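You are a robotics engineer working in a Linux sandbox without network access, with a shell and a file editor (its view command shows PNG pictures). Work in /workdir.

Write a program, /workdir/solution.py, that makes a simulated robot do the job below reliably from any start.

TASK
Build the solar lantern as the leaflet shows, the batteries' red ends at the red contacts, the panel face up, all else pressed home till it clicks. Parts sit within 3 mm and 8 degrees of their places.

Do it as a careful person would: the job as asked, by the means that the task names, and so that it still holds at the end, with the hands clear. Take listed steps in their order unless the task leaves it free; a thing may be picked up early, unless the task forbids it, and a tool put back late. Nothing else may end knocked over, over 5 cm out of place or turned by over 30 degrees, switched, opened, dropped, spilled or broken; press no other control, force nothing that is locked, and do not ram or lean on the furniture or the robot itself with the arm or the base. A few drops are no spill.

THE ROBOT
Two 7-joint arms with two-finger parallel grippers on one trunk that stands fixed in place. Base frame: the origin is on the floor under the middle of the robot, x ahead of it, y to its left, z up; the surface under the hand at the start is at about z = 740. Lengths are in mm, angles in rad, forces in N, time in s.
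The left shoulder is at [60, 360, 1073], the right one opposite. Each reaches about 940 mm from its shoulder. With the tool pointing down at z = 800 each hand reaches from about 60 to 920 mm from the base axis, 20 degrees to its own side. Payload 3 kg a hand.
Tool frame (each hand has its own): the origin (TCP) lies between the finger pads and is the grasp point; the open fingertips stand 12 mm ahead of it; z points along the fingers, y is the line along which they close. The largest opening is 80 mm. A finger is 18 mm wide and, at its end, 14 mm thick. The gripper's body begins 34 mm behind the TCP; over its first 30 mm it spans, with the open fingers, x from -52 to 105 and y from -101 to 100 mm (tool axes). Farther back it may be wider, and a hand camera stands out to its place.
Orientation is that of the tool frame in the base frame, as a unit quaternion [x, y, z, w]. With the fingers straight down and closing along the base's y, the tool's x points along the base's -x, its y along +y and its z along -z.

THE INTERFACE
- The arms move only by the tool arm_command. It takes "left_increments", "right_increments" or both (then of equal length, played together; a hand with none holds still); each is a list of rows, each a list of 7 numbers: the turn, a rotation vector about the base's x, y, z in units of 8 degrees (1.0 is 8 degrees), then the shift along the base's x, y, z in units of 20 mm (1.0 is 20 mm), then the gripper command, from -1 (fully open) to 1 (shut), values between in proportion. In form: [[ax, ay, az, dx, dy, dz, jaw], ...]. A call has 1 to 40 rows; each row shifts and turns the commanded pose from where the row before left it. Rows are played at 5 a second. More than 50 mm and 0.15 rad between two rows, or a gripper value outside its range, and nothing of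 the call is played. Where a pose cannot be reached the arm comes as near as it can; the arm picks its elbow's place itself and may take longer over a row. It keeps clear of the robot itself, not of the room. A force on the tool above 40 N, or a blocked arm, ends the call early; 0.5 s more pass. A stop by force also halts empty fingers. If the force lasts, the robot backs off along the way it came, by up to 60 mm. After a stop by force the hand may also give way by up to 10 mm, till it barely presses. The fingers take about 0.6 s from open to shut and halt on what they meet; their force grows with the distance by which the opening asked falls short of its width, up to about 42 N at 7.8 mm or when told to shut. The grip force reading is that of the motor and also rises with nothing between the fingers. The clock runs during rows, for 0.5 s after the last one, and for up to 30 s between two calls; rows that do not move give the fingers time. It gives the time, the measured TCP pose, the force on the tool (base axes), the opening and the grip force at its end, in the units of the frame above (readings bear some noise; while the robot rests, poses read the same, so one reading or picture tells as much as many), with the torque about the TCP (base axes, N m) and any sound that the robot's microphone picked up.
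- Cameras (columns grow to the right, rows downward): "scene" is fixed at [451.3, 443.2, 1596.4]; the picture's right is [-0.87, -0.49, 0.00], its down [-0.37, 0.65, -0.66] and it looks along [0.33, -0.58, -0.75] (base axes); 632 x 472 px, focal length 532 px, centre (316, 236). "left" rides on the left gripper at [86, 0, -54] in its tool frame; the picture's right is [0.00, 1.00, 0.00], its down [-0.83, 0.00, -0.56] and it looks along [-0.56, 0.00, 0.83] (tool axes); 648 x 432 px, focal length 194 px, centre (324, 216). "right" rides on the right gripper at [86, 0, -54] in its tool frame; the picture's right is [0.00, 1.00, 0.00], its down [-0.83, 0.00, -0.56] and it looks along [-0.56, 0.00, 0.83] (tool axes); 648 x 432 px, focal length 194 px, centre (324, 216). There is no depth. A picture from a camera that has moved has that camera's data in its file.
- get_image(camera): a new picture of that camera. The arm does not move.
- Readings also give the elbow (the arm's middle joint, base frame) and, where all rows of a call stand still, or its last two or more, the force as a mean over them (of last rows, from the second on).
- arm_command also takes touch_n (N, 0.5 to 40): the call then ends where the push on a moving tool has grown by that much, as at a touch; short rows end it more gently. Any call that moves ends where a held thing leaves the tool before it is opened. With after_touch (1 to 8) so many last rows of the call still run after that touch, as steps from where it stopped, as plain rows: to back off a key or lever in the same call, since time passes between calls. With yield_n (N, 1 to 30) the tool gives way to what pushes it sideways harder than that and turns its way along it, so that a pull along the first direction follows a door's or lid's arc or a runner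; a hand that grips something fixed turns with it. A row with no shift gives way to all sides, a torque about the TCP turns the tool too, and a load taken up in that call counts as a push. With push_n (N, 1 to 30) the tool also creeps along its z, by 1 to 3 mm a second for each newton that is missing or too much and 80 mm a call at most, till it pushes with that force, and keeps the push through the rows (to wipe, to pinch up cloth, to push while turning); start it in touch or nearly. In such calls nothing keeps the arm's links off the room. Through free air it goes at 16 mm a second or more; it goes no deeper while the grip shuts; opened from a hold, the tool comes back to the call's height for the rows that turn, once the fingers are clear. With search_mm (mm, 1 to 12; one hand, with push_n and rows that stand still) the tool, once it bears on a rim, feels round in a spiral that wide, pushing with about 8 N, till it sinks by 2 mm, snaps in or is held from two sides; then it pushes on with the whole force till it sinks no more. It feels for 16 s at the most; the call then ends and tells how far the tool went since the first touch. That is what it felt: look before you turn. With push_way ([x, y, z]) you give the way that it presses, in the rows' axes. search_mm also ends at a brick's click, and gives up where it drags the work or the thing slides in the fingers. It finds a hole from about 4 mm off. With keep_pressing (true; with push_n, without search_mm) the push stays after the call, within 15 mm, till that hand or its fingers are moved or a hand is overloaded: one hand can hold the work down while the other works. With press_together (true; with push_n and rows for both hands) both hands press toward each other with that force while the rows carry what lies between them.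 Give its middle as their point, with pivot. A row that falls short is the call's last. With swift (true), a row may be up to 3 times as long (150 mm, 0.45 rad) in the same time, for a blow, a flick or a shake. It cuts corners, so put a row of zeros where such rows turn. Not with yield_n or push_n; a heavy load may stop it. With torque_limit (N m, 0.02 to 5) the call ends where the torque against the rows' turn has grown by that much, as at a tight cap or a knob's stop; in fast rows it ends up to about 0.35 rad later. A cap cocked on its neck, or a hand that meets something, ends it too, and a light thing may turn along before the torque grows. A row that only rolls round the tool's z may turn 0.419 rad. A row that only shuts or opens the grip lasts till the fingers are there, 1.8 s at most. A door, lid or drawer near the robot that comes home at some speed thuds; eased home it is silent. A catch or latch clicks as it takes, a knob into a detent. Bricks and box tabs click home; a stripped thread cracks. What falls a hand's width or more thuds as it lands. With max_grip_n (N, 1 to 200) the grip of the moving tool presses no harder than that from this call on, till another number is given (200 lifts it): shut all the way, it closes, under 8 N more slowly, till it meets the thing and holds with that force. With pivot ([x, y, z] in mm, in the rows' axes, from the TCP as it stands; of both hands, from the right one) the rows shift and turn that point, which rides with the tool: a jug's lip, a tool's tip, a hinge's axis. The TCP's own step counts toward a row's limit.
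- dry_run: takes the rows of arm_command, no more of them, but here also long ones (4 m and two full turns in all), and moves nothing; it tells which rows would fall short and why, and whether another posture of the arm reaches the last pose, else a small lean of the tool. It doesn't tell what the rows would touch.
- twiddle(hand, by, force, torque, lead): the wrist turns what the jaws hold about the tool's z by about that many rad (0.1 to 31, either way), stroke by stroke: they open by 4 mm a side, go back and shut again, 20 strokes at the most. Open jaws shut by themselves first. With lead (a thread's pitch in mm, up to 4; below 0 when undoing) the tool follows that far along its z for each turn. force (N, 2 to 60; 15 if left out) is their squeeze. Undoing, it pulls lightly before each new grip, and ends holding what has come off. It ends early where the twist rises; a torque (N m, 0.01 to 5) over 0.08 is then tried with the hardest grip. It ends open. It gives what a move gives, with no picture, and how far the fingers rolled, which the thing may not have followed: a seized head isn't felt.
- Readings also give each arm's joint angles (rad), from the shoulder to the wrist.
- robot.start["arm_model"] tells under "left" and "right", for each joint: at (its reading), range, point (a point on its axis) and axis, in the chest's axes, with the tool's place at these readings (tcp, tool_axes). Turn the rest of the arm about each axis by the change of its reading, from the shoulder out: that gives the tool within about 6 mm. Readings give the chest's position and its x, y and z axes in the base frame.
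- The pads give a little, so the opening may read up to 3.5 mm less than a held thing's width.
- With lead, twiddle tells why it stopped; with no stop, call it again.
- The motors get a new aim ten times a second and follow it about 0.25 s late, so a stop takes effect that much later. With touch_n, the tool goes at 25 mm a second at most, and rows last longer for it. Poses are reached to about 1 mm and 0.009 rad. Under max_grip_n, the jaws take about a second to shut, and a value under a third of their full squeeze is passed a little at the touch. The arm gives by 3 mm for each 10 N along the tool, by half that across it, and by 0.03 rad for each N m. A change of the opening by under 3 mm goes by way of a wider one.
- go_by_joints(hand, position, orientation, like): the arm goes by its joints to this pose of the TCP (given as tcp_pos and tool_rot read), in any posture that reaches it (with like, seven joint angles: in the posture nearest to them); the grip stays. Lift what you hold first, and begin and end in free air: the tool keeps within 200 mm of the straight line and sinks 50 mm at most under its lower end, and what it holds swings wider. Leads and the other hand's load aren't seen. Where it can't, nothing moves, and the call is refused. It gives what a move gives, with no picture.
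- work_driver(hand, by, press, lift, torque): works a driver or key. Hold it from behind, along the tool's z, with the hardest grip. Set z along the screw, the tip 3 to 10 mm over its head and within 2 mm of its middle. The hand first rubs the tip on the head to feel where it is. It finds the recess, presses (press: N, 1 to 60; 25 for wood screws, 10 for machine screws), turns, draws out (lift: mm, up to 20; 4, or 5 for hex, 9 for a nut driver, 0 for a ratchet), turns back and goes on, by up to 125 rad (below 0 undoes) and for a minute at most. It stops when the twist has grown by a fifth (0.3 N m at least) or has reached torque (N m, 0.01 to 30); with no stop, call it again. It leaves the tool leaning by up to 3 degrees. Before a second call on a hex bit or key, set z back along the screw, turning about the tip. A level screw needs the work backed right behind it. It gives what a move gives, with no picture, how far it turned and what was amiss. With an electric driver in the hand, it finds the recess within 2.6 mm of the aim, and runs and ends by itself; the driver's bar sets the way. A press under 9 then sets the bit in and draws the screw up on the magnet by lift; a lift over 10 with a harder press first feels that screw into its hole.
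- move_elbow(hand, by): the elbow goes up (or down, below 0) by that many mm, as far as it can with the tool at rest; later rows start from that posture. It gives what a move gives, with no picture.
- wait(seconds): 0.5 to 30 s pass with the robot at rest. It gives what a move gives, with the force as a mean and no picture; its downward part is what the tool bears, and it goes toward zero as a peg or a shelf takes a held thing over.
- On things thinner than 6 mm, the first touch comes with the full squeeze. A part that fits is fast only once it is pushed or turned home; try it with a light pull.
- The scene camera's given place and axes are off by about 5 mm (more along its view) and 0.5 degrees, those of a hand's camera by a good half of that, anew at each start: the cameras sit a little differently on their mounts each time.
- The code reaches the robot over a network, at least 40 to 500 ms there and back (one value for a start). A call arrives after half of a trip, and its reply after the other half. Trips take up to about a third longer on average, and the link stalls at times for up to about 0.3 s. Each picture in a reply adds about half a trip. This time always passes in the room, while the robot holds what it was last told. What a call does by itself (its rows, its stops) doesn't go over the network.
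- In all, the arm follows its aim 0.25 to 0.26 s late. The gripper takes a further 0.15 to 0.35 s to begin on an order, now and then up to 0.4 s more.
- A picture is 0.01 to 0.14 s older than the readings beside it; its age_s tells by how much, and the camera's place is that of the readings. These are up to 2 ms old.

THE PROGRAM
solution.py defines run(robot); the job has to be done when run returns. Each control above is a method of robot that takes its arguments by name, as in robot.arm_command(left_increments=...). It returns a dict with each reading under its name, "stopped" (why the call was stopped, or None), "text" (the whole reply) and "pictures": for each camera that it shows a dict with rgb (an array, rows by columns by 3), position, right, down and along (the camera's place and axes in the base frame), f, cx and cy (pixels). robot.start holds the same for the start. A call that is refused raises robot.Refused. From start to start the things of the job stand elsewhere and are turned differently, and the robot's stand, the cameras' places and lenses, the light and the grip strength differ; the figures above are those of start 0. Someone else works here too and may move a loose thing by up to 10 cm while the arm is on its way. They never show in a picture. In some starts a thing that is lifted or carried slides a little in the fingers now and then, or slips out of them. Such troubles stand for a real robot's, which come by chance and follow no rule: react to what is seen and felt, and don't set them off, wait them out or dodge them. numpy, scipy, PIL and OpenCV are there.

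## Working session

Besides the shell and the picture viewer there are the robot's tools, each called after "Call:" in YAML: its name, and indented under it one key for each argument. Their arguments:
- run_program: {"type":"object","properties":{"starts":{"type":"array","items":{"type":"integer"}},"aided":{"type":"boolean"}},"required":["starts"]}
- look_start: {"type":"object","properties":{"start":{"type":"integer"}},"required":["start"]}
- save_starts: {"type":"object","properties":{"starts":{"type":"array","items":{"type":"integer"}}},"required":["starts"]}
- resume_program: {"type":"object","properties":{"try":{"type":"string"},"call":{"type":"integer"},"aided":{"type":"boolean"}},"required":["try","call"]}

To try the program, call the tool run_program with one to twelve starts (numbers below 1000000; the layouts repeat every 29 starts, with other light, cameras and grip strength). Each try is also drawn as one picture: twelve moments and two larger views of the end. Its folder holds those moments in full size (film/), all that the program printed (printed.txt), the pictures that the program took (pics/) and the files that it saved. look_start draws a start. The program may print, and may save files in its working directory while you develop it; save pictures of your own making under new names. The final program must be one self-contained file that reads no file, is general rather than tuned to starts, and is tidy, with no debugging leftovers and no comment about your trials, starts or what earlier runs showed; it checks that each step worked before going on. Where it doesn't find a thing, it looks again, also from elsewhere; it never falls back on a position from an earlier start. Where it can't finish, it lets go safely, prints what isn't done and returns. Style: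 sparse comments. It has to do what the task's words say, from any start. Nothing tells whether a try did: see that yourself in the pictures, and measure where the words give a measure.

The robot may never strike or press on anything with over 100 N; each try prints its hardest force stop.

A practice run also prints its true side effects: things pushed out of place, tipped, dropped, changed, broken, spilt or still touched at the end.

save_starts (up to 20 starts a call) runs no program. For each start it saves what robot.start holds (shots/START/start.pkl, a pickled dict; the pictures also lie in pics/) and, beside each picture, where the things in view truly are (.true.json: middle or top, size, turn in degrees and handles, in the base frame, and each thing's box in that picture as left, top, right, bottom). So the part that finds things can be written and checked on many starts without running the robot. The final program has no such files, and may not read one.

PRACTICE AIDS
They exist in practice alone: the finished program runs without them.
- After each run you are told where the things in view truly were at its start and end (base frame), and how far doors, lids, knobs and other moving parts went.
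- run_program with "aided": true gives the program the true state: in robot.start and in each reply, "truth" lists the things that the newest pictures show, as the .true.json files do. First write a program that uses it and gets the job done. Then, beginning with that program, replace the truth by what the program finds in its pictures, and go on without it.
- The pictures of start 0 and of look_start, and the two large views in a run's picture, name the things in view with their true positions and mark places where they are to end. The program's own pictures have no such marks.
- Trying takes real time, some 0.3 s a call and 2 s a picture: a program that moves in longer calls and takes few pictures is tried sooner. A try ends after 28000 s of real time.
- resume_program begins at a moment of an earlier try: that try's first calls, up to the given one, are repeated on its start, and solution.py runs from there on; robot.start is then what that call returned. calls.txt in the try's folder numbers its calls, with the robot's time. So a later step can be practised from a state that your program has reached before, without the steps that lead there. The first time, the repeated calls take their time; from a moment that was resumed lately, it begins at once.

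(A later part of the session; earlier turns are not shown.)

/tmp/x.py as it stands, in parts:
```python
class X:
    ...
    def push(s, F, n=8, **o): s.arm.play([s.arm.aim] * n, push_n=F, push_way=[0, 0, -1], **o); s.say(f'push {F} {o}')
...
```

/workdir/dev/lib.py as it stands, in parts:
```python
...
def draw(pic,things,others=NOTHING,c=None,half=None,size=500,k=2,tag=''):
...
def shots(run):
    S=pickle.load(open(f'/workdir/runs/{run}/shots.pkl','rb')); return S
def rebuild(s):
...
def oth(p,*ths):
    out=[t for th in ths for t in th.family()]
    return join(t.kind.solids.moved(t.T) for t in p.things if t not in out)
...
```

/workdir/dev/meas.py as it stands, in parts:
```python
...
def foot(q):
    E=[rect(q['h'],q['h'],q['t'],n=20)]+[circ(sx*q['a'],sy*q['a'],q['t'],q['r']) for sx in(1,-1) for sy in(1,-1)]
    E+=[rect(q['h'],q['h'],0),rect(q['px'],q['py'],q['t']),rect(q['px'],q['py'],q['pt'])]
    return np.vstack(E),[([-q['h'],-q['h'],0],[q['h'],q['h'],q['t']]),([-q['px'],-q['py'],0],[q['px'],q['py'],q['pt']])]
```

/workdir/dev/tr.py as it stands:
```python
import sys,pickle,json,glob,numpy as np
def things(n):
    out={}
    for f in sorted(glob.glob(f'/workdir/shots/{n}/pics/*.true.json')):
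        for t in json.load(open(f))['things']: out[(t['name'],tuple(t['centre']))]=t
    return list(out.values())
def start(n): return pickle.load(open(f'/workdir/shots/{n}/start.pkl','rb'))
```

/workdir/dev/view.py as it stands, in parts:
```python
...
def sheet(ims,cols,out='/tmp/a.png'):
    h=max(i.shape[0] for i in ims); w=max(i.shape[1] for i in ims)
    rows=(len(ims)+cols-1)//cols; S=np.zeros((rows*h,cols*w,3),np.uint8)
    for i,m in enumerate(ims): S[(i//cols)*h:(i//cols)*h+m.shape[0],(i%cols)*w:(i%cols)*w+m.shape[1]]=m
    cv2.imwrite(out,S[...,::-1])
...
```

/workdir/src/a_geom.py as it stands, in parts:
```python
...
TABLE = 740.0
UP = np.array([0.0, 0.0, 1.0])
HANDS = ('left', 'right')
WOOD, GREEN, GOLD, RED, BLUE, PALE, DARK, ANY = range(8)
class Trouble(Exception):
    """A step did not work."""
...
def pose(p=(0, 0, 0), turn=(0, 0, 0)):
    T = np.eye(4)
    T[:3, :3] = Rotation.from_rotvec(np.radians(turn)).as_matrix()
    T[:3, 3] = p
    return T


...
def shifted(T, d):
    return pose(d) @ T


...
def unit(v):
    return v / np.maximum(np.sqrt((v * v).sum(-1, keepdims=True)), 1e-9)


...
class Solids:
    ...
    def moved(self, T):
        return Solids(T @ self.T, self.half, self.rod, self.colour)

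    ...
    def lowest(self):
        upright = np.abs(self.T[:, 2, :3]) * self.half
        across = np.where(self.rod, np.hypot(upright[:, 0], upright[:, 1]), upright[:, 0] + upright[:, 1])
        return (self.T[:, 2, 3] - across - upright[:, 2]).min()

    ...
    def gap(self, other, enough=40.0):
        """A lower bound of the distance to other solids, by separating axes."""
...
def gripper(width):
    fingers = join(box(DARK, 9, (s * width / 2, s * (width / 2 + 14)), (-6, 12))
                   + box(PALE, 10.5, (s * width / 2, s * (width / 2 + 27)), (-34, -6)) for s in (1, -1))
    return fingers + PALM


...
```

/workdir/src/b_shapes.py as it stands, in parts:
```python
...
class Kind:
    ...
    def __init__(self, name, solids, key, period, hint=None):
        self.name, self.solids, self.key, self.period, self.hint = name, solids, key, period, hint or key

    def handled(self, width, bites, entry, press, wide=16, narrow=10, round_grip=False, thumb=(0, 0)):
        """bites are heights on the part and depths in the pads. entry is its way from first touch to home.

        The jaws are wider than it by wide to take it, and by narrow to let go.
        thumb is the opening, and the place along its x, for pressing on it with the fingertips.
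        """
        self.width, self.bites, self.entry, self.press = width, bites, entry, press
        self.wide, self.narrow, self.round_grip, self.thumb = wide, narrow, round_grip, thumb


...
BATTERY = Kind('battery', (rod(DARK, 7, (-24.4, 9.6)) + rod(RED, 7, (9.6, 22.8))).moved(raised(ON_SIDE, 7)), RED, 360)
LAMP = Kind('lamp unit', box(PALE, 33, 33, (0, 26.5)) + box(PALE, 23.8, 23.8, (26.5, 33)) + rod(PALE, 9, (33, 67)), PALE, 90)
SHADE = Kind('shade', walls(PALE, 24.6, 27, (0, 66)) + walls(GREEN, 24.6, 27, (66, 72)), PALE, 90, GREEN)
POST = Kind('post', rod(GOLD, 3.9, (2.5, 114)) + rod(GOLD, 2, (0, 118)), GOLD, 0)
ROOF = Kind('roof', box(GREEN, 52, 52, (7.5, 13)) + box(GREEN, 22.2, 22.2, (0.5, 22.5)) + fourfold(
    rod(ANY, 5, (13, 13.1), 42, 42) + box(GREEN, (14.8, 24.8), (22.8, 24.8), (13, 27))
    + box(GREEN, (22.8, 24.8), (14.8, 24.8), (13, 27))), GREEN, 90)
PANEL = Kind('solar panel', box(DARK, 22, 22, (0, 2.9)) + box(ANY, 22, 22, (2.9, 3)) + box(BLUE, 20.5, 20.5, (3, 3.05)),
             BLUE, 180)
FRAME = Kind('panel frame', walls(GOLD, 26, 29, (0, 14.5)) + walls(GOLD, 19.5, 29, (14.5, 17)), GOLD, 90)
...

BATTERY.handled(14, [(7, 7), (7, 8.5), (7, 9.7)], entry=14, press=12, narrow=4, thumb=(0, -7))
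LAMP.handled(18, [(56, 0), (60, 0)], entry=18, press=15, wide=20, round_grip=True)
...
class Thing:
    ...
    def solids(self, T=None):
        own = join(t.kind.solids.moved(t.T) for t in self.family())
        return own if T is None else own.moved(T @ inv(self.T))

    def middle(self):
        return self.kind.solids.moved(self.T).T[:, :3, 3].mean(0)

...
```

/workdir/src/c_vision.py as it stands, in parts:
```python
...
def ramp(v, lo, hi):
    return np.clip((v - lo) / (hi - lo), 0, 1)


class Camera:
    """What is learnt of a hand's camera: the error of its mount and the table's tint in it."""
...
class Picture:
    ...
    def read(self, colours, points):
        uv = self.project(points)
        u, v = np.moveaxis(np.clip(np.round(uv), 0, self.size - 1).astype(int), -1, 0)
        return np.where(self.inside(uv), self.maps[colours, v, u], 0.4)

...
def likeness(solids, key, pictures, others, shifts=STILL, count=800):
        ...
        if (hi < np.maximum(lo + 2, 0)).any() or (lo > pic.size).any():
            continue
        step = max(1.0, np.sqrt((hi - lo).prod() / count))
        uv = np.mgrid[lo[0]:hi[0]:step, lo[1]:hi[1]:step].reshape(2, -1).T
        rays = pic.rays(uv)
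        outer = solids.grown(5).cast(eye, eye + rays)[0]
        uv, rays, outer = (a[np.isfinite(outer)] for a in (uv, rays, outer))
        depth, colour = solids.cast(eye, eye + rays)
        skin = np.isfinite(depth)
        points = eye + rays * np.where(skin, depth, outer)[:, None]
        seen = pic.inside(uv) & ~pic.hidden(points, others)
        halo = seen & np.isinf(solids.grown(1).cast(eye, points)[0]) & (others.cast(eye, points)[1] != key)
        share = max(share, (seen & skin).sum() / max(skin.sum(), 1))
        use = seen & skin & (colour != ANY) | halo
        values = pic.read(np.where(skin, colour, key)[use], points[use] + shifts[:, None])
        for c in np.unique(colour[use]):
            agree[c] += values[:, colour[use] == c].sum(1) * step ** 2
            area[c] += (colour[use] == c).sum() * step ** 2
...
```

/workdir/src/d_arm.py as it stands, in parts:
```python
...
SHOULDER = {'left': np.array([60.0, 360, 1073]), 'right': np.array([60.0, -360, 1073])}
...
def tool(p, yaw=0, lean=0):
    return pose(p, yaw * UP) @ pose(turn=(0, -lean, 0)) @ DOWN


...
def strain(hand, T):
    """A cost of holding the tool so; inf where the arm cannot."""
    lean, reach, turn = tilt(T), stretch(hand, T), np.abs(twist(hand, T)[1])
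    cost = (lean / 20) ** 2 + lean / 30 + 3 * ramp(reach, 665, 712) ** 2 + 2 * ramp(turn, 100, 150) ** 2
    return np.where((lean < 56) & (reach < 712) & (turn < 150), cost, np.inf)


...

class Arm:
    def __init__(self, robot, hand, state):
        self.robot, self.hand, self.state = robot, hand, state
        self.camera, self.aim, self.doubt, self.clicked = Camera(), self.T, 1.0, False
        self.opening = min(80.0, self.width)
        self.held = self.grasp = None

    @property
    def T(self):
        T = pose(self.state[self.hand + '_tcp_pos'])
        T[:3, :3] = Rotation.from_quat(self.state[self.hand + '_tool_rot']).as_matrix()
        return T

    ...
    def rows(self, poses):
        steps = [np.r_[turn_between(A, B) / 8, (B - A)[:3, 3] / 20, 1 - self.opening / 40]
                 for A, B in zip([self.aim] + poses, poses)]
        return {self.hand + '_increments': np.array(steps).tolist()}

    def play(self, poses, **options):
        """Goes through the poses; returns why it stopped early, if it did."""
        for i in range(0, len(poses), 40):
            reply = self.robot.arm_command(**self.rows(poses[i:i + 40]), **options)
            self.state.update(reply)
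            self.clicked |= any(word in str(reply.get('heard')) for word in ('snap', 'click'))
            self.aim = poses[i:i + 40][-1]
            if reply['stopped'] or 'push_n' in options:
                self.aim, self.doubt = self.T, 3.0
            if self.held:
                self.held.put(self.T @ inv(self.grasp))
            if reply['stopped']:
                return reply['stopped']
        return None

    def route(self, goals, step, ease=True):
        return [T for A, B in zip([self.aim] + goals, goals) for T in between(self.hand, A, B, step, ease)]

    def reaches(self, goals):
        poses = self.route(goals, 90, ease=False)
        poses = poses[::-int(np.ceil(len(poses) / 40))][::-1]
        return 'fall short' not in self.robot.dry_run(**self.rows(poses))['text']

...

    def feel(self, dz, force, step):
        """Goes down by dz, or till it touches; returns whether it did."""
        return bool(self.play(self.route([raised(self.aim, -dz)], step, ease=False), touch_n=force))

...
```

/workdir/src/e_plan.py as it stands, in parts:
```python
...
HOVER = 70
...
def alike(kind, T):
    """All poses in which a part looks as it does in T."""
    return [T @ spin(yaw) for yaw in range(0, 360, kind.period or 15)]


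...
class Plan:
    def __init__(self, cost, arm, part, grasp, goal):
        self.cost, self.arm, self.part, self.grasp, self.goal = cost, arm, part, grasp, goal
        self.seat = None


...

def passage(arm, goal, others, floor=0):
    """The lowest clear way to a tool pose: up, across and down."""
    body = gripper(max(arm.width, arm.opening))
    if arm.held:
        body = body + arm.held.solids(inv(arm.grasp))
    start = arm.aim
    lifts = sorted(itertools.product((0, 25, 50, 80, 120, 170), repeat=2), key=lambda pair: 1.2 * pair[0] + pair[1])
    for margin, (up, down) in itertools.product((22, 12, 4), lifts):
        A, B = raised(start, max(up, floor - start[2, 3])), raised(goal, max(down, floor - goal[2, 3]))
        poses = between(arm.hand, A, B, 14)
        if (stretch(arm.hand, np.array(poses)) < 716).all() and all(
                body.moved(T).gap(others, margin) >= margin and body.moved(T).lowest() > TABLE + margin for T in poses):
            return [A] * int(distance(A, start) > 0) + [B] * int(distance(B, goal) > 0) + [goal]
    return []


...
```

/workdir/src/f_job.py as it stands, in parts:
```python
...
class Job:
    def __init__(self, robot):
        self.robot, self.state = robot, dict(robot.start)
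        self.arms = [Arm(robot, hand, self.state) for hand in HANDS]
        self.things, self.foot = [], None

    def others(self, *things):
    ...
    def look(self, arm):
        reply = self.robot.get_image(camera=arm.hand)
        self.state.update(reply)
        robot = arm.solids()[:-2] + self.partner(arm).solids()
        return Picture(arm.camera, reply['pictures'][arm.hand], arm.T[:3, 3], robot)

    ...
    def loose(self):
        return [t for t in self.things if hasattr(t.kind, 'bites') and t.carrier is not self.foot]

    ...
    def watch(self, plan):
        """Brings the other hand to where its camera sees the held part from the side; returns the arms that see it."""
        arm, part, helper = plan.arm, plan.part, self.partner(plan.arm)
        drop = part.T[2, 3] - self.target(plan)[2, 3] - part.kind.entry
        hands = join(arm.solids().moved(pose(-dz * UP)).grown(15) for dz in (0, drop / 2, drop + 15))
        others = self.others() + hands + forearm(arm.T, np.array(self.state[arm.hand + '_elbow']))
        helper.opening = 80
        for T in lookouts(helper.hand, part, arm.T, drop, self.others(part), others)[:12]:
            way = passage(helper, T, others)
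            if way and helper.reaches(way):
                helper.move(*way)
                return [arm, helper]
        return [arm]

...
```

```bash
cd /workdir; for r in 020 021 022 023 024 025; do echo == $r; grep -v '^ *$' runs/${r}_start9/printed.txt | sed -e 's/ M None//' -e 's/ T \[[^]]*\]//' | cut -c1-130 | head -28; done; cat dev/x_pop.py | head -40
```

```text
== 020
touch p [706.9, -76.0, 845.7] F [-0.3, 0.0, -0.1] w 53.6 
push 2 {} p [706.7, -75.9, 840.8] F [-0.1, 1.3, -0.7] M [-0.12, 0.3, -0.18] w 53.6 
push 4 {} p [706.8, -75.9, 839.5] F [-1.4, 3.0, 4.5] M [-0.77, 2.23, 2.92] w 53.6 snap
wait p [706.8, -76.0, 839.5] F [-1.0, 2.7, 4.1] M [-0.87, 2.84, 4.1] w 53.6 
wait p [706.9, -76.1, 839.5] F [-0.5, 1.8, 3.8] M [-0.75, 2.7, 4.1] w 53.6 
step 0 p [706.8, -76.0, 839.5] F [0.1, 1.4, 4.1] M [-0.08, 0.72, 3.82] w 53.6 
step 1 p [706.4, -75.9, 839.5] F [1.0, 0.2, 3.4] M [1.44, 0.51, 3.83] w 53.6 pop
== 021
start p [705.6, -74.4, 833.4] F [-0.2, -0.2, -0.4] w 16.8 
touch p [705.5, -74.6, 813.4] F [0.6, 0.0, 0.1] w 16.8 
push 2 {'yield_n': 1} p [705.5, -74.7, 813.3] F [0.0, -1.2, 1.0] M [0.19, 0.0, 1.45] w 16.8 
push 3 {'yield_n': 1} p [705.3, -74.9, 812.0] F [-0.8, -0.5, 3.1] M [-0.25, -0.47, 1.83] w 16.8 snap
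push 8 {'yield_n': 1} p [705.3, -74.9, 812.0] F [-2.3, -2.2, 8.5] M [-0.55, -0.75, 7.32] w 16.8 
push 10 {'yield_n': 1} p [705.2, -74.9, 812.0] F [0.3, 1.0, 9.0] M [-0.13, 0.36, 9.0] w 16.8 
CASE 10 (0.5, 0, 0) (0, 0, 0)
    [705.3 -74.9 812. ] F [-1.6  0.1  9.7] M [-138.  108.  -10.] 
    [705.3 -74.9 812.1] F [-1.5 -0.   9.6] M [-155.   94.   10.] 
    [705.4 -74.9 812.1] F [-1.4  0.3  9.4] M [-108.   75.  -20.] 
    [705.4 -74.9 812.1] F [-1.4  0.1  9.6] M [-99.  29.  -0.] 
    [705.7 -74.8 812.1] F [-7.9 -2.2 12.2] M [-217.  446.  -43.] 
    [706.1 -75.  812.2] F [-7.3 -2.1 12.3] M [-220.  410.  -20.] 
    [706.4 -74.9 812.2] F [-7.4 -1.7 10.5] M [-136.  435.  -11.] 
    [706.2 -75.  812.2] F [4.1 2.2 8.6] M [  42. -236.  -41.] 
push 8 {'yield_n': 1} p [706.2, -75.0, 812.2] F [-1.6, -1.1, 8.5] M [0.51, -0.27, 7.63] w 16.8 
push 10 {'yield_n': 1} p [706.2, -74.9, 812.1] F [0.1, -0.9, 9.9] M [0.62, -0.73, 9.3] w 16.8 
CASE 10 (0, -0.5, 0) (0, 0, 0)
    [706.2 -75.  812.1] F [1.2 0.9 8.9] M [-30. -83. -40.] 
    [706.1 -75.1 812.1] F [2.  3.3 8.6] M [ 154. -135.    8.] 
    [706.1 -75.1 812.1] F [1.7 2.7 8.6] M [ 102. -120.   19.] 
    [706.  -75.2 812.1] F [ 1.6  2.8 10.4] M [ 118. -117.    9.] 
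    [706.  -75.3 812.1] F [ 2.   4.4 10.2] M [ 200. -155.  -12.] 
    [705.9 -75.4 812.1] F [ 2.1  4.5 10.2] M [ 216. -152.   48.] 
    [705.5 -75.7 812. ] F [ 2.5  6.5 10. ] M [ 328. -152.   29.] 
    [705.5 -75.5 812. ] F [-2.5 -2.1 11.4] M [-174.   98.  -59.] 
push 8 {'yield_n': 1} p [705.5, -75.6, 812.1] F [2.2, 1.2, 7.9] M [0.48, 0.05, 7.47] w 16.8 
push 3 {'yield_n': 1} p [705.5, -75.6, 812.1] F [0.0, 1.0, 2.9] M [-0.32, 1.1, 3.24] w 16.8 
== 022
near p [707.0, -76.2, 845.5] F [0.5, 1.3, 1.7] w 53.6 
touch 3 p [706.7, -76.0, 840.6] F [-0.1, 1.3, 0.5] w 53.6 
touch 4 p [706.8, -75.7, 839.4] F [0.1, 1.3, -1.5] w 53.6 snap
open p [706.8, -75.8, 840.3] F [-0.2, -0.1, 0.6] M [0.08, -0.07, -0.79] w 63.8 
over p [705.1, -74.9, 869.9] F [-0.1, -0.5, 0.1] M [0.16, 0.06, -0.47] w 39.9 
wait p [704.9, -75.1, 870.1] F [0.5, 0.7, -0.1] M [0.05, 0.04, -0.02] w 39.9 
touch 3 p [704.8, -75.0, 866.6] F [0.6, -0.2, -0.2] w 39.9 
touch 3 p [706.1, -74.6, 866.6] F [-1.1, 0.6, -0.2] w 39.9 
touch 3 p [705.4, -75.9, 866.4] F [0.1, -0.9, 0.6] w 39.9 
touch 5 p [705.7, -75.7, 866.3] F [-0.8, 0.6, 0.1] w 39.9 pop
== 023
start p [706.6, -76.4, 887.4] F [-0.2, 0.0, -1.3] w 43.4 
touch 3 p [705.6, -75.7, 876.1] F [0.0, 1.4, 0.6] w 43.4 
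touch 3 p [705.8, -75.5, 875.9] F [0.1, -1.3, -0.1] w 43.4 
touch 4 p [706.0, -75.5, 876.1] F [-0.3, -0.1, 0.6] w 43.4 
touch 4 p [706.0, -75.3, 876.0] F [0.2, -0.3, 0.8] w 43.4 
touch 5 p [706.0, -75.6, 876.1] F [-0.9, -0.1, 0.7] w 43.4 
touch 6 p [705.9, -75.8, 875.2] F [-0.8, 0.1, -1.8] w 43.4 snap, pop, snap
push 2 {'yield_n': 1} p [706.0, -75.6, 875.0] F [-0.3, 0.3, 2.7] M [-0.05, 0.02, 1.36] w 43.4 
push 3 {'yield_n': 1} p [706.0, -75.7, 875.0] F [0.4, 0.1, 2.2] M [0.0, 0.13, 2.18] w 43.4 
push 4 {'yield_n': 1} p [706.0, -75.7, 875.0] F [-1.0, 0.9, 1.9] M [-0.1, -0.16, 2.97] w 43.4 
push 5 {'yield_n': 1} p [706.1, -75.6, 875.0] F [0.1, -0.2, 5.3] M [-0.46, 0.08, 4.34] w 43.4 
push 6 {'yield_n': 1} p [706.2, -75.6, 875.0] F [-0.2, 0.0, 5.3] M [-0.67, -0.08, 4.94] w 43.4 
push 7 {'yield_n': 1} p [706.3, -75.5, 875.0] F [-1.4, -0.5, 3.8] M [-0.82, -0.43, 6.13] w 43.4 
push 8 {'yield_n': 1} p [706.0, -75.9, 875.0] F [0.5, 1.4, 6.2] M [0.01, -0.09, 7.18] w 43.4 
push 10 {'yield_n': 1} p [706.0, -75.6, 874.9] F [1.4, 0.4, 9.8] M [0.31, 0.03, 9.04] w 43.4 
push 12 {'yield_n': 1} p [705.9, -75.6, 874.9] F [0.8, -0.2, 12.0] M [0.19, -0.08, 10.88] w 43.4 
push 14 {'yield_n': 1} p [705.9, -75.7, 874.9] F [-0.3, 1.2, 13.5] M [0.21, 0.29, 13.15] w 43.4 
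push 17 {'yield_n': 1} p [706.0, -75.7, 874.9] F [-1.1, -0.2, 16.8] M [-0.49, -0.4, 16.03] w 43.4 
push 20 {'yield_n': 1} p [706.2, -75.6, 874.8] F [-1.0, -0.1, 19.8] M [-0.73, -0.35, 19.0] w 43.4 
push 1 {} p [704.9, -76.3, 874.9] F [0.7, 0.5, 0.1] M [1.08, 0.42, 2.21] w 43.4 pop
lifted p [704.6, -76.5, 878.6] F [1.8, 0.8, -2.3] w 43.4 snap
PULL [(' foot', 756.0), ('panel', 756.0), (' unit', 790.0), ('shade', 822.0), (' post', 803.0), (' post', 803.0), (' post', 803.0)
back p [705.2, -76.5, 876.0] F [0.7, 1.4, 0.3] w 43.4 
== 024
push 8 {'yield_n': 1} p [706.7, -75.9, 839.2] F [-1.6, 2.1, 7.2] M [-0.39, 1.1, 5.74] w 53.6 snap, pop
push 1 {'yield_n': 1} p [706.5, -75.4, 839.3] F [0.5, -1.4, 0.6] M [0.8, -1.11, 2.0] w 53.6 
open p [706.4, -75.4, 839.2] F [-0.2, 1.0, -0.2] M [0.09, 0.03, 0.16] w 65.8 
up p [706.9, -75.6, 878.8] F [-0.8, -0.2, 0.8] w 65.8 
wait p [706.9, -75.7, 878.7] F [-0.3, -0.3, -0.2] M [-0.01, 0.01, 0.02] w 65.8 
wait p [706.9, -75.6, 878.7] F [0.5, 0.2, -1.5] M [-0.03, 0.05, 0.01] w 65.8 
grip p [706.3, -75.8, 840.4] F [-0.6, 0.3, -0.1] M [0.06, -0.09, 0.07] w 53.6 
lifted p [706.2, -75.7, 843.5] F [-0.2, -0.4, -0.6] w 53.6 
PULL [(' foot', 756.0), ('panel', 756.0), (' unit', 793.0), ('shade', 821.0)]
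back p [706.6, -75.6, 841.6] F [-0.1, -0.1, 0.3] w 53.6 
push 6 {'yield_n': 1} p [706.6, -75.5, 840.6] F [-2.2, 2.2, 7.0] M [-0.46, 0.3, 5.44] w 53.6 
push 1 {'yield_n': 1} p [706.3, -75.5, 840.6] F [0.8, 0.7, 0.4] M [1.23, -0.09, 2.13] w 53.6 
axes [ 0.7 -0.2 -0.7] [-0.7  0.2 -0.7]
ledge p [663.2, -64.0, 796.4] F [-0.4, 0.1, 1.1] M [0.15, 0.0, 0.01] w 0.0 
touch p [663.9, -64.2, 789.1] F [-0.7, 0.1, -0.3] w 0.0 snap
push 3 {'yield_n': 3} p [663.9, -64.3, 789.0] F [0.0, 1.4, 2.6] M [-0.6, 0.71, 2.79] w 0.0 
push 5 {'yield_n': 3} p [663.7, -64.4, 788.7] F [-0.6, 1.8, 3.5] M [-0.86, 1.03, 4.63] w 0.0 
push 8 {'yield_n': 3} p [663.6, -64.4, 788.2] F [-1.7, 1.7, 8.7] M [-1.77, 1.79, 7.85] w 0.0 
push 12 {'yield_n': 3} p [662.6, -64.2, 787.2] F [-1.5, 0.2, 11.4] M [-2.36, 1.31, 10.84] w 0.0 
push 1 {'yield_n': 1} p [661.9, -63.7, 787.1] F [-1.1, 0.1, 0.2] M [-0.48, -0.04, 2.22] w 0.0 
away p [706.1, -75.9, 928.3] F [0.3, 0.0, -1.0] w 0.0 
grip p [706.2, -75.8, 839.2] F [-0.3, 0.1, 0.1] M [-0.06, 0.19, 0.07] w 53.6 
lifted p [705.9, -75.1, 842.0] F [0.2, 0.2, -6.0] w 53.6 
PULL [(' foot', 759.0), ('panel', 756.0), (' unit', 793.0), ('shade', 821.0)]
back p [706.3, -75.8, 839.4] F [-0.9, 0.5, -0.5] w 53.6 
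== 025
push 10 {'yield_n': 1} p [705.7, -75.8, 874.8] F [-0.8, 0.7, 7.2] M [-0.88, 0.08, 8.36] w 43.4 pop, snap
push 1 {'yield_n': 1} p [705.4, -75.9, 874.9] F [0.5, 0.1, -0.1] M [0.2, 0.89, 1.81] w 43.4 
axes [ 0.8 -0.2 -0.5] [ 0.5 -0.1  0.9] 164.0 (np.float64(71.05017934573179), np.float64(92.9498206542682))
every row is in reach
near p [660.5, -63.2, 808.2] F [0.8, -0.1, -0.6] M [0.04, 0.17, -0.01] w 0.2 
touch p [665.0, -63.9, 807.4] F [-0.4, 0.2, 0.0] w 0.2 
rub 2 p [664.6, -64.4, 804.3] F [-2.4, -0.1, 1.7] w 0.2 snap
off p [662.0, -63.8, 803.1] F [0.8, 0.5, -0.2] w 0.2 
over ledge p [663.0, -62.8, 795.0] F [0.9, -0.4, -0.4] w 0.2 
ledge p [663.5, -63.3, 789.0] F [0.2, -0.3, 0.7] w 0.2 
ledge p [662.4, -63.4, 787.3] F [0.1, 0.5, -0.4] w 0.2 
ledge p [663.1, -63.3, 787.8] F [-0.5, 0.5, 0.3] w 0.2 
grip p [705.1, -75.3, 874.9] F [0.7, -0.3, -0.5] M [-0.08, -0.37, 0.0] w 43.4 
lifted p [704.7, -75.9, 877.0] F [0.5, 0.2, -6.0] M [0.04, -0.15, -6.85] w 43.4 
wait p [704.7, -75.8, 877.0] F [0.4, -0.5, -5.5] M [0.13, -0.03, -6.45] w 43.4 
PULL [(' foot', 759.0), ('panel', 756.0), (' unit', 792.0), ('shade', 820.0), (' post', 805.0), (' post', 805.0), (' post', 805.0)
back p [705.5, -75.3, 875.1] F [-0.4, -0.5, -0.7] w 43.4 


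def run(robot):
    st = dict(robot.start); arm = Arm(robot, 'left', st); arm.opening = 0
    def say(tag): print(tag, 'z', st['left_tcp_pos'][2], 'F', st['left_wrist_force'], 'T', st['left_wrist_torque'], st.get('heard') or '', flush=True)
    def push(F, n=5, **o): arm.play([arm.aim] * n, push_n=F, push_way=[0, 0, -1], **o); say(f'push {F} {o}')
    def pull():
        push(1); arm.move(raised(arm.aim, 4), step=1); say('lifted')
        print('PULL', [(t['name'][-5:], t['centre'][2]) for t in robot.get_image(camera='right')['truth'] if t['name'][-4:] in ('foot', 'unit', 'hade')])
        arm.feel(8, 1.5, 0.5); say('back')
    arm.feel(20, 1.5, 0.8); say('touch')
    seen = 0
    for F in (2, 4, 6, 8, 10, 12, 14, 17, 20, 25, 30):
        push(F, 8)
        if st.get('heard'):
            print(st['text'][:900] if not seen else ''); seen += 1
            pull()
    pull()
    print(' ' * 100)
```

```bash
cd /workdir; cp -r src /tmp/src_old; python3 - <<'E'
import re
def sub(path, a, b, n=1):
    s=open(path).read(); assert s.count(a)>=1, (path,a); open(path,'w').write(s.replace(a,b) if n==0 else s.replace(a,b,n))
D='src/d_arm.py'
sub(D,'''class Arm:
    def __init__(self, robot, hand, state):
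        self.robot, self.hand, self.state = robot, hand, state
        self.camera, self.aim, self.doubt, self.clicked = Camera(), self.T, 1.0, False
''','''class Link:
    """The robot, its newest readings, and how many joints have been heard to close."""

    def __init__(self, robot):
        self.robot, self.state, self.clicks = robot, dict(robot.start), 0

    def call(self, control, **arguments):
        try:
            reply = getattr(self.robot, control)(**arguments)
        except self.robot.Refused as refusal:
            raise Trouble(f'{control} was refused: {refusal}') from refusal
        heard = str(reply.get('heard'))
        self.clicks += heard.count('snap') + heard.count('click') - heard.count('pop')
        if control != 'dry_run':
            self.state.update(reply)
        return reply


class Arm:
    def __init__(self, link, hand):
        self.link, self.hand, self.state = link, hand, link.state
        self.camera, self.aim, self.doubt = Camera(), self.T, 1.0
''')
sub(D,'''            reply = self.robot.arm_command(**self.rows(poses[i:i + 40]), **options)
            self.state.update(reply)
            self.clicked |= any(word in str(reply.get('heard')) for word in ('snap', 'click'))
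''','''            reply = self.link.call('arm_command', **self.rows(poses[i:i + 40]), **options)
''')
sub(D,"self.robot.dry_run(**self.rows(poses))","self.link.call('dry_run', **self.rows(poses))")
E
grep -n "dry_run" -r runs/014_start9/calls.txt | head -3; grep -rn "heard" runs/014_start9/calls.txt | head -3; head -c 1500 runs/014_start9/calls.txt; ls runs/014_start9 runs/014_start9/film
```

```text
23:23 58.3 s dry_run
35:35 82.2 s dry_run
51:51 110.2 s dry_run
1 2.3 s arm_command
2 6.6 s arm_command
3 6.8 s get_image
4 9.3 s arm_command
5 9.5 s get_image
6 12.0 s arm_command
7 12.3 s get_image
8 14.7 s arm_command
9 15.0 s get_image
10 17.5 s arm_command
11 17.7 s get_image
12 31.8 s arm_command
13 35.4 s arm_command
14 35.6 s get_image
15 38.1 s arm_command
16 38.3 s get_image
17 40.8 s arm_command
18 41.0 s get_image
19 43.5 s arm_command
20 43.8 s get_image
21 46.2 s arm_command
22 46.4 s get_image
23 58.3 s dry_run
24 64.2 s arm_command
25 64.5 s get_image
26 66.9 s arm_command
27 67.1 s get_image
28 68.5 s arm_command
29 70.6 s arm_command
30 72.1 s arm_command
31 73.5 s arm_command
32 75.2 s arm_command
33 81.4 s arm_command
34 81.6 s get_image
35 82.2 s dry_run
36 86.7 s arm_command
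37 86.9 s get_image
38 87.3 s get_image
39 89.3 s arm_command
40 89.5 s get_image
41 89.9 s get_image
42 92.0 s arm_command
43 95.7 s arm_command
44 98.1 s arm_command
45 100.2 s arm_command
46 101.5 s arm_command
47 103.7 s arm_command
48 104.0 s get_image
49 104.3 s get_image
50 110.0 s arm_command
51 110.2 s dry_run
52 114.3 s arm_command
53 114.5 s get_image
54 116.9 s arm_command
55 117.1 s get_image
56 118.5 s arm_command
57 120.6 s arm_command
58 122.1 s arm_command
59 123.5 s arm_command
60 125.2 s arm_command
61 131.2 s arm_command
62 131.4 s get_image
63 132.0 s dry_run
64 136.6 s arm_command
65 136.8 s get_image
66 137.2 s get_image
67 139.3 s arm_command
68 139.5 s get_image
69 139.9 s get_image
70 142.0 s arm_command
71 146.0 s arm_cruns/014_start9:
calls.txt
film
film.png
pics
printed.txt
shots.pkl
solution.py

runs/014_start9/film:
00_0s.png
01_32s.png
02_64s.png
03_98s.png
04_123s.png
05_162s.png
06_201s.png
07_249s.png
08_322s.png
09_428s.png
10_534s.png
11_661s.png
```

```bash
cd /workdir; export OMP_NUM_THREADS=1; cat dev/view.py; cat > /tmp/t.py <<'E'
exec(open('/workdir/dev/lib.py').read())
S=shots('014_start9'); ims=[]
for i in (97,98,99,100,101,102):
    p=rebuild(S[i]); h=p.held
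    ims.append(draw(p,[],oth(p,h),c=h.middle(),half=55,size=400,tag=p.tag))
sheet(ims,3)
E
python3 /tmp/t.py
```

```text
import sys,pickle,numpy as np,cv2
def proj(p,X):
    d=np.asarray(X,float)-p['position']; z=d@p['along']
    return np.stack([p['cx']+p['f']*(d@p['right'])/z,p['cy']+p['f']*(d@p['down'])/z],-1)
def crop(p,c,half,size=600):
    u=proj(p,c); z=(np.array(c)-p['position'])@p['along']; r=half*p['f']/z
    k=size/(2*r); M=np.array([[k,0,-(u[0]-r)*k],[0,k,-(u[1]-r)*k]])
    im=cv2.warpAffine(p['rgb'],M,(size,size),flags=cv2.INTER_CUBIC)
    cv2.putText(im,p.get('tag',''),(5,20),0,0.7,(255,0,255),2)
    return im
def sheet(ims,cols,out='/tmp/a.png'):
    h=max(i.shape[0] for i in ims); w=max(i.shape[1] for i in ims)
    rows=(len(ims)+cols-1)//cols; S=np.zeros((rows*h,cols*w,3),np.uint8)
    for i,m in enumerate(ims): S[(i//cols)*h:(i//cols)*h+m.shape[0],(i%cols)*w:(i%cols)*w+m.shape[1]]=m
    cv2.imwrite(out,S[...,::-1])
def load(run): return {p['tag']:p for p in pickle.load(open(run+'/shots.pkl','rb'))}
```

View /tmp/a.png

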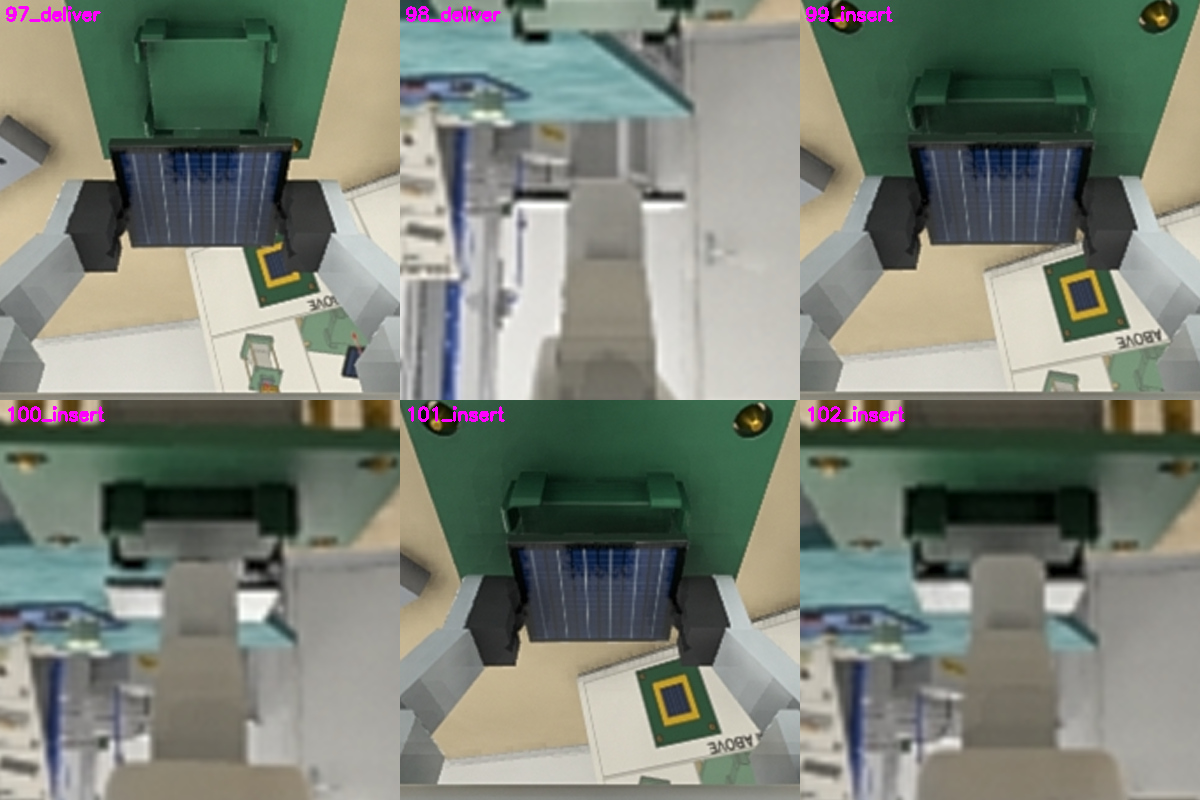

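```bash
cd /workdir; cat > dev/ed.py <<'E'
def sub(path, a, b, n=1):
    path = '/workdir/' + path
    s=open(path).read(); assert s.count(a)>=1, (path,a); open(path,'w').write(s.replace(a,b) if n==0 else s.replace(a,b,n))
def cut(path, start, end, new):
    path = '/workdir/' + path
    s=open(path).read(); i=s.index(start); j=len(s) if end is None else s.index(end,i+1); open(path,'w').write(s[:i]+new+s[j:])
A,B,C,D,P,J=('src/'+n+'.py' for n in ('a_geom','b_shapes','c_vision','d_arm','e_plan','f_job'))
E
python3 - <<'E'
exec(open('/workdir/dev/ed.py').read())
# shapes
cut(B,'    def handled(','\n\nSIGNS','''    def handled(self, width, bites, entry, wide=16, narrow=10, round_grip=False):
        """bites are heights on the part and depths in the pads. entry is its way from first touch to home.

        The jaws are wider than it by wide to take it, and by narrow to let go.
        """
        self.width, self.bites, self.entry = width, bites, entry
        self.wide, self.narrow, self.round_grip = wide, narrow, round_grip

    def latched(self, press, top, flank=None, gentle=False):
        """It clicks home under press at most; a gentle part clicks onto another part, not onto the foot.

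        top and flank give the opening, x and z for pressing on it with the fingertips.
        """
        self.press, self.top, self.flank, self.gentle = press, top, flank, gentle
''')
sub(B,'''self.period, self.hint = name, solids, key, period, hint or key
''','''self.period, self.hint = name, solids, key, period, hint or key
        self.bites, self.press = [], 0
''')
cut(B,'BATTERY.handled','\nSTEPS','''BATTERY.handled(14, [(7, 7), (7, 8.5), (7, 9.7)], entry=14, narrow=4)
LAMP.handled(18, [(56, 0), (60, 0)], entry=18, wide=20, round_grip=True)
SHADE.handled(54, [(58, 0), (63, 0)], entry=8)
POST.handled(8, [(98, 0), (104, 0), (104, 4), (98, 8.7)], entry=12, wide=14, narrow=8, round_grip=True)
ROOF.handled(44, [(19, 7), (19, 8.5)], entry=9)
PANEL.handled(44, [(1.5, 9.8), (1.5, 11.3)], entry=5, narrow=8)
FRAME.handled(58, [(11, 5), (11, 8)], entry=15, wide=14)

BATTERY.latched(12, top=(0, -7, 14))
LAMP.latched(15, top=(0, 0, 67), flank=(0, 30, 29))
SHADE.latched(12, top=(40, 0, 72), flank=(0, 27, 28), gentle=True)
POST.latched(10, top=(0, 0, 118))
ROOF.latched(12, top=(68, 0, 13), gentle=True)
FRAME.latched(12, top=(38, 0, 17), gentle=True)
''')
# vision
sub(C,'''        skin = np.isfinite(depth)
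''','''        colour[(colour == BLUE) & (unit(rays)[:, 2] > -0.35)] = ANY  # glass mirrors the room at a low angle
        skin = np.isfinite(depth)
''')
# arm
sub(D,'''    cost = (lean / 20) ** 2 + lean / 30 + 3 * ramp(reach, 665, 712) ** 2 + 2 * ramp(turn, 100, 150) ** 2
    return np.where((lean < 56) & (reach < 712) & (turn < 150), cost, np.inf)''','''    outward = (T[..., :2, 2] * unit((T[..., :3, 3] - SHOULDER[hand])[..., :2])).sum(-1) > 0.25
    cost = (lean / 20) ** 2 + lean / 30 + 3 * ramp(reach, 665, 712) ** 2 + 2 * ramp(turn, 100, 150) ** 2
    return np.where((lean < np.where(outward, 92, 56)) & (reach < 712) & (turn < 150), cost, np.inf)''')
sub(D,'''how many joints have been heard to close."""''','''how often a joint was heard to snap shut or pop open."""''')
sub(D,"self.robot, self.state, self.clicks = robot, dict(robot.start), 0","self.robot, self.state, self.snaps, self.pops = robot, dict(robot.start), 0, 0")
sub(D,"""        self.clicks += heard.count('snap') + heard.count('click') - heard.count('pop')
""","""        self.snaps += heard.count('snap') + heard.count('click')
        self.pops += heard.count('pop')
""")
cut(D,'    def feel(','    def push(','''    def feel(self, length, force, step, way=-UP):
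        """Goes along the way by length, or till it touches; returns whether it did."""
        return bool(self.play(self.route([shifted(self.aim, length * way)], step, ease=False), touch_n=force))

    def coax(self, most, way=-UP):
        """Touches ever harder till a joint snaps: a steady push would pop the joints below it."""
        snaps = self.link.snaps
        for force in (2, 2, 2.5, 2.5, 3, 3, 3, 3.5, 3.5, 4, 4, 4.5, 5, 6, 7, 8):
            if force > most or self.link.snaps > snaps or not self.feel(8, force, 0.5, way):
                break

''')
# plan
sub(P,'''        self.seat = None
''','''        self.seat, self.origin, self.carrier = None, part.T, part.carrier
''')
sub(P,'''def passage(''','''def thumbings(part, others):
    """Hands, openings, poses and ways for pressing on a seated part from above or aslant; the best first."""
    rated, kind = [], part.kind
    styles = [(kind.top, range(-30, 31, 15), 0, -UP)]
    if kind.flank:
        styles.append((kind.flank, (-50, -55, -60, -65), 9, unit(np.array([-1.0, 0, -1]))))
    for ((opening, x, z), leans, edge, way), G, side in itertools.product(styles, alike(kind, part.T), (0, 180)):
        for lean in leans if side == 0 or not edge else ():
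            T = G @ tool((x, 0, z), side, lean) @ pose((-edge, 0, -12))
            hand = gripper(opening)
            room = min(min(hand.moved(T @ pose((0, 0, -back))).gap(others, 12) for back in (2, 20, 40, HOVER)),
                       hand[4:].moved(T).gap(others + part.solids(), 12), hand.moved(T).lowest() - TABLE)
            rated += [(strain(h, T) + 8 / room, len(rated), h, opening, T, G[:3, :3] @ way) for h in HANDS if room > 0.3]
    return [r[2:] for r in sorted(rated, key=lambda r: r[0]) if np.isfinite(r[0])]


def passage(''')
# job
sub(J,'''        self.robot, self.state = robot, dict(robot.start)
        self.arms = [Arm(robot, hand, self.state) for hand in HANDS]
        self.things, self.foot = [], None
''','''        self.link = Link(robot)
        self.arms = [Arm(self.link, hand) for hand in HANDS]
        self.things, self.foot, self.plan, self.astray = [], None, None, None
''')
sub(J,'''        reply = self.robot.get_image(camera=arm.hand)
        self.state.update(reply)
''','''        reply = self.link.call('get_image', camera=arm.hand)
''')
sub(J,"self.state[arm.hand + '_elbow']","arm.state[arm.hand + '_elbow']")
sub(J,"hasattr(t.kind, 'bites')","t.kind.bites")
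E
grep -n "hasattr\|self.state\|self.robot" src/f_job.py
```

```text
(no output)
```

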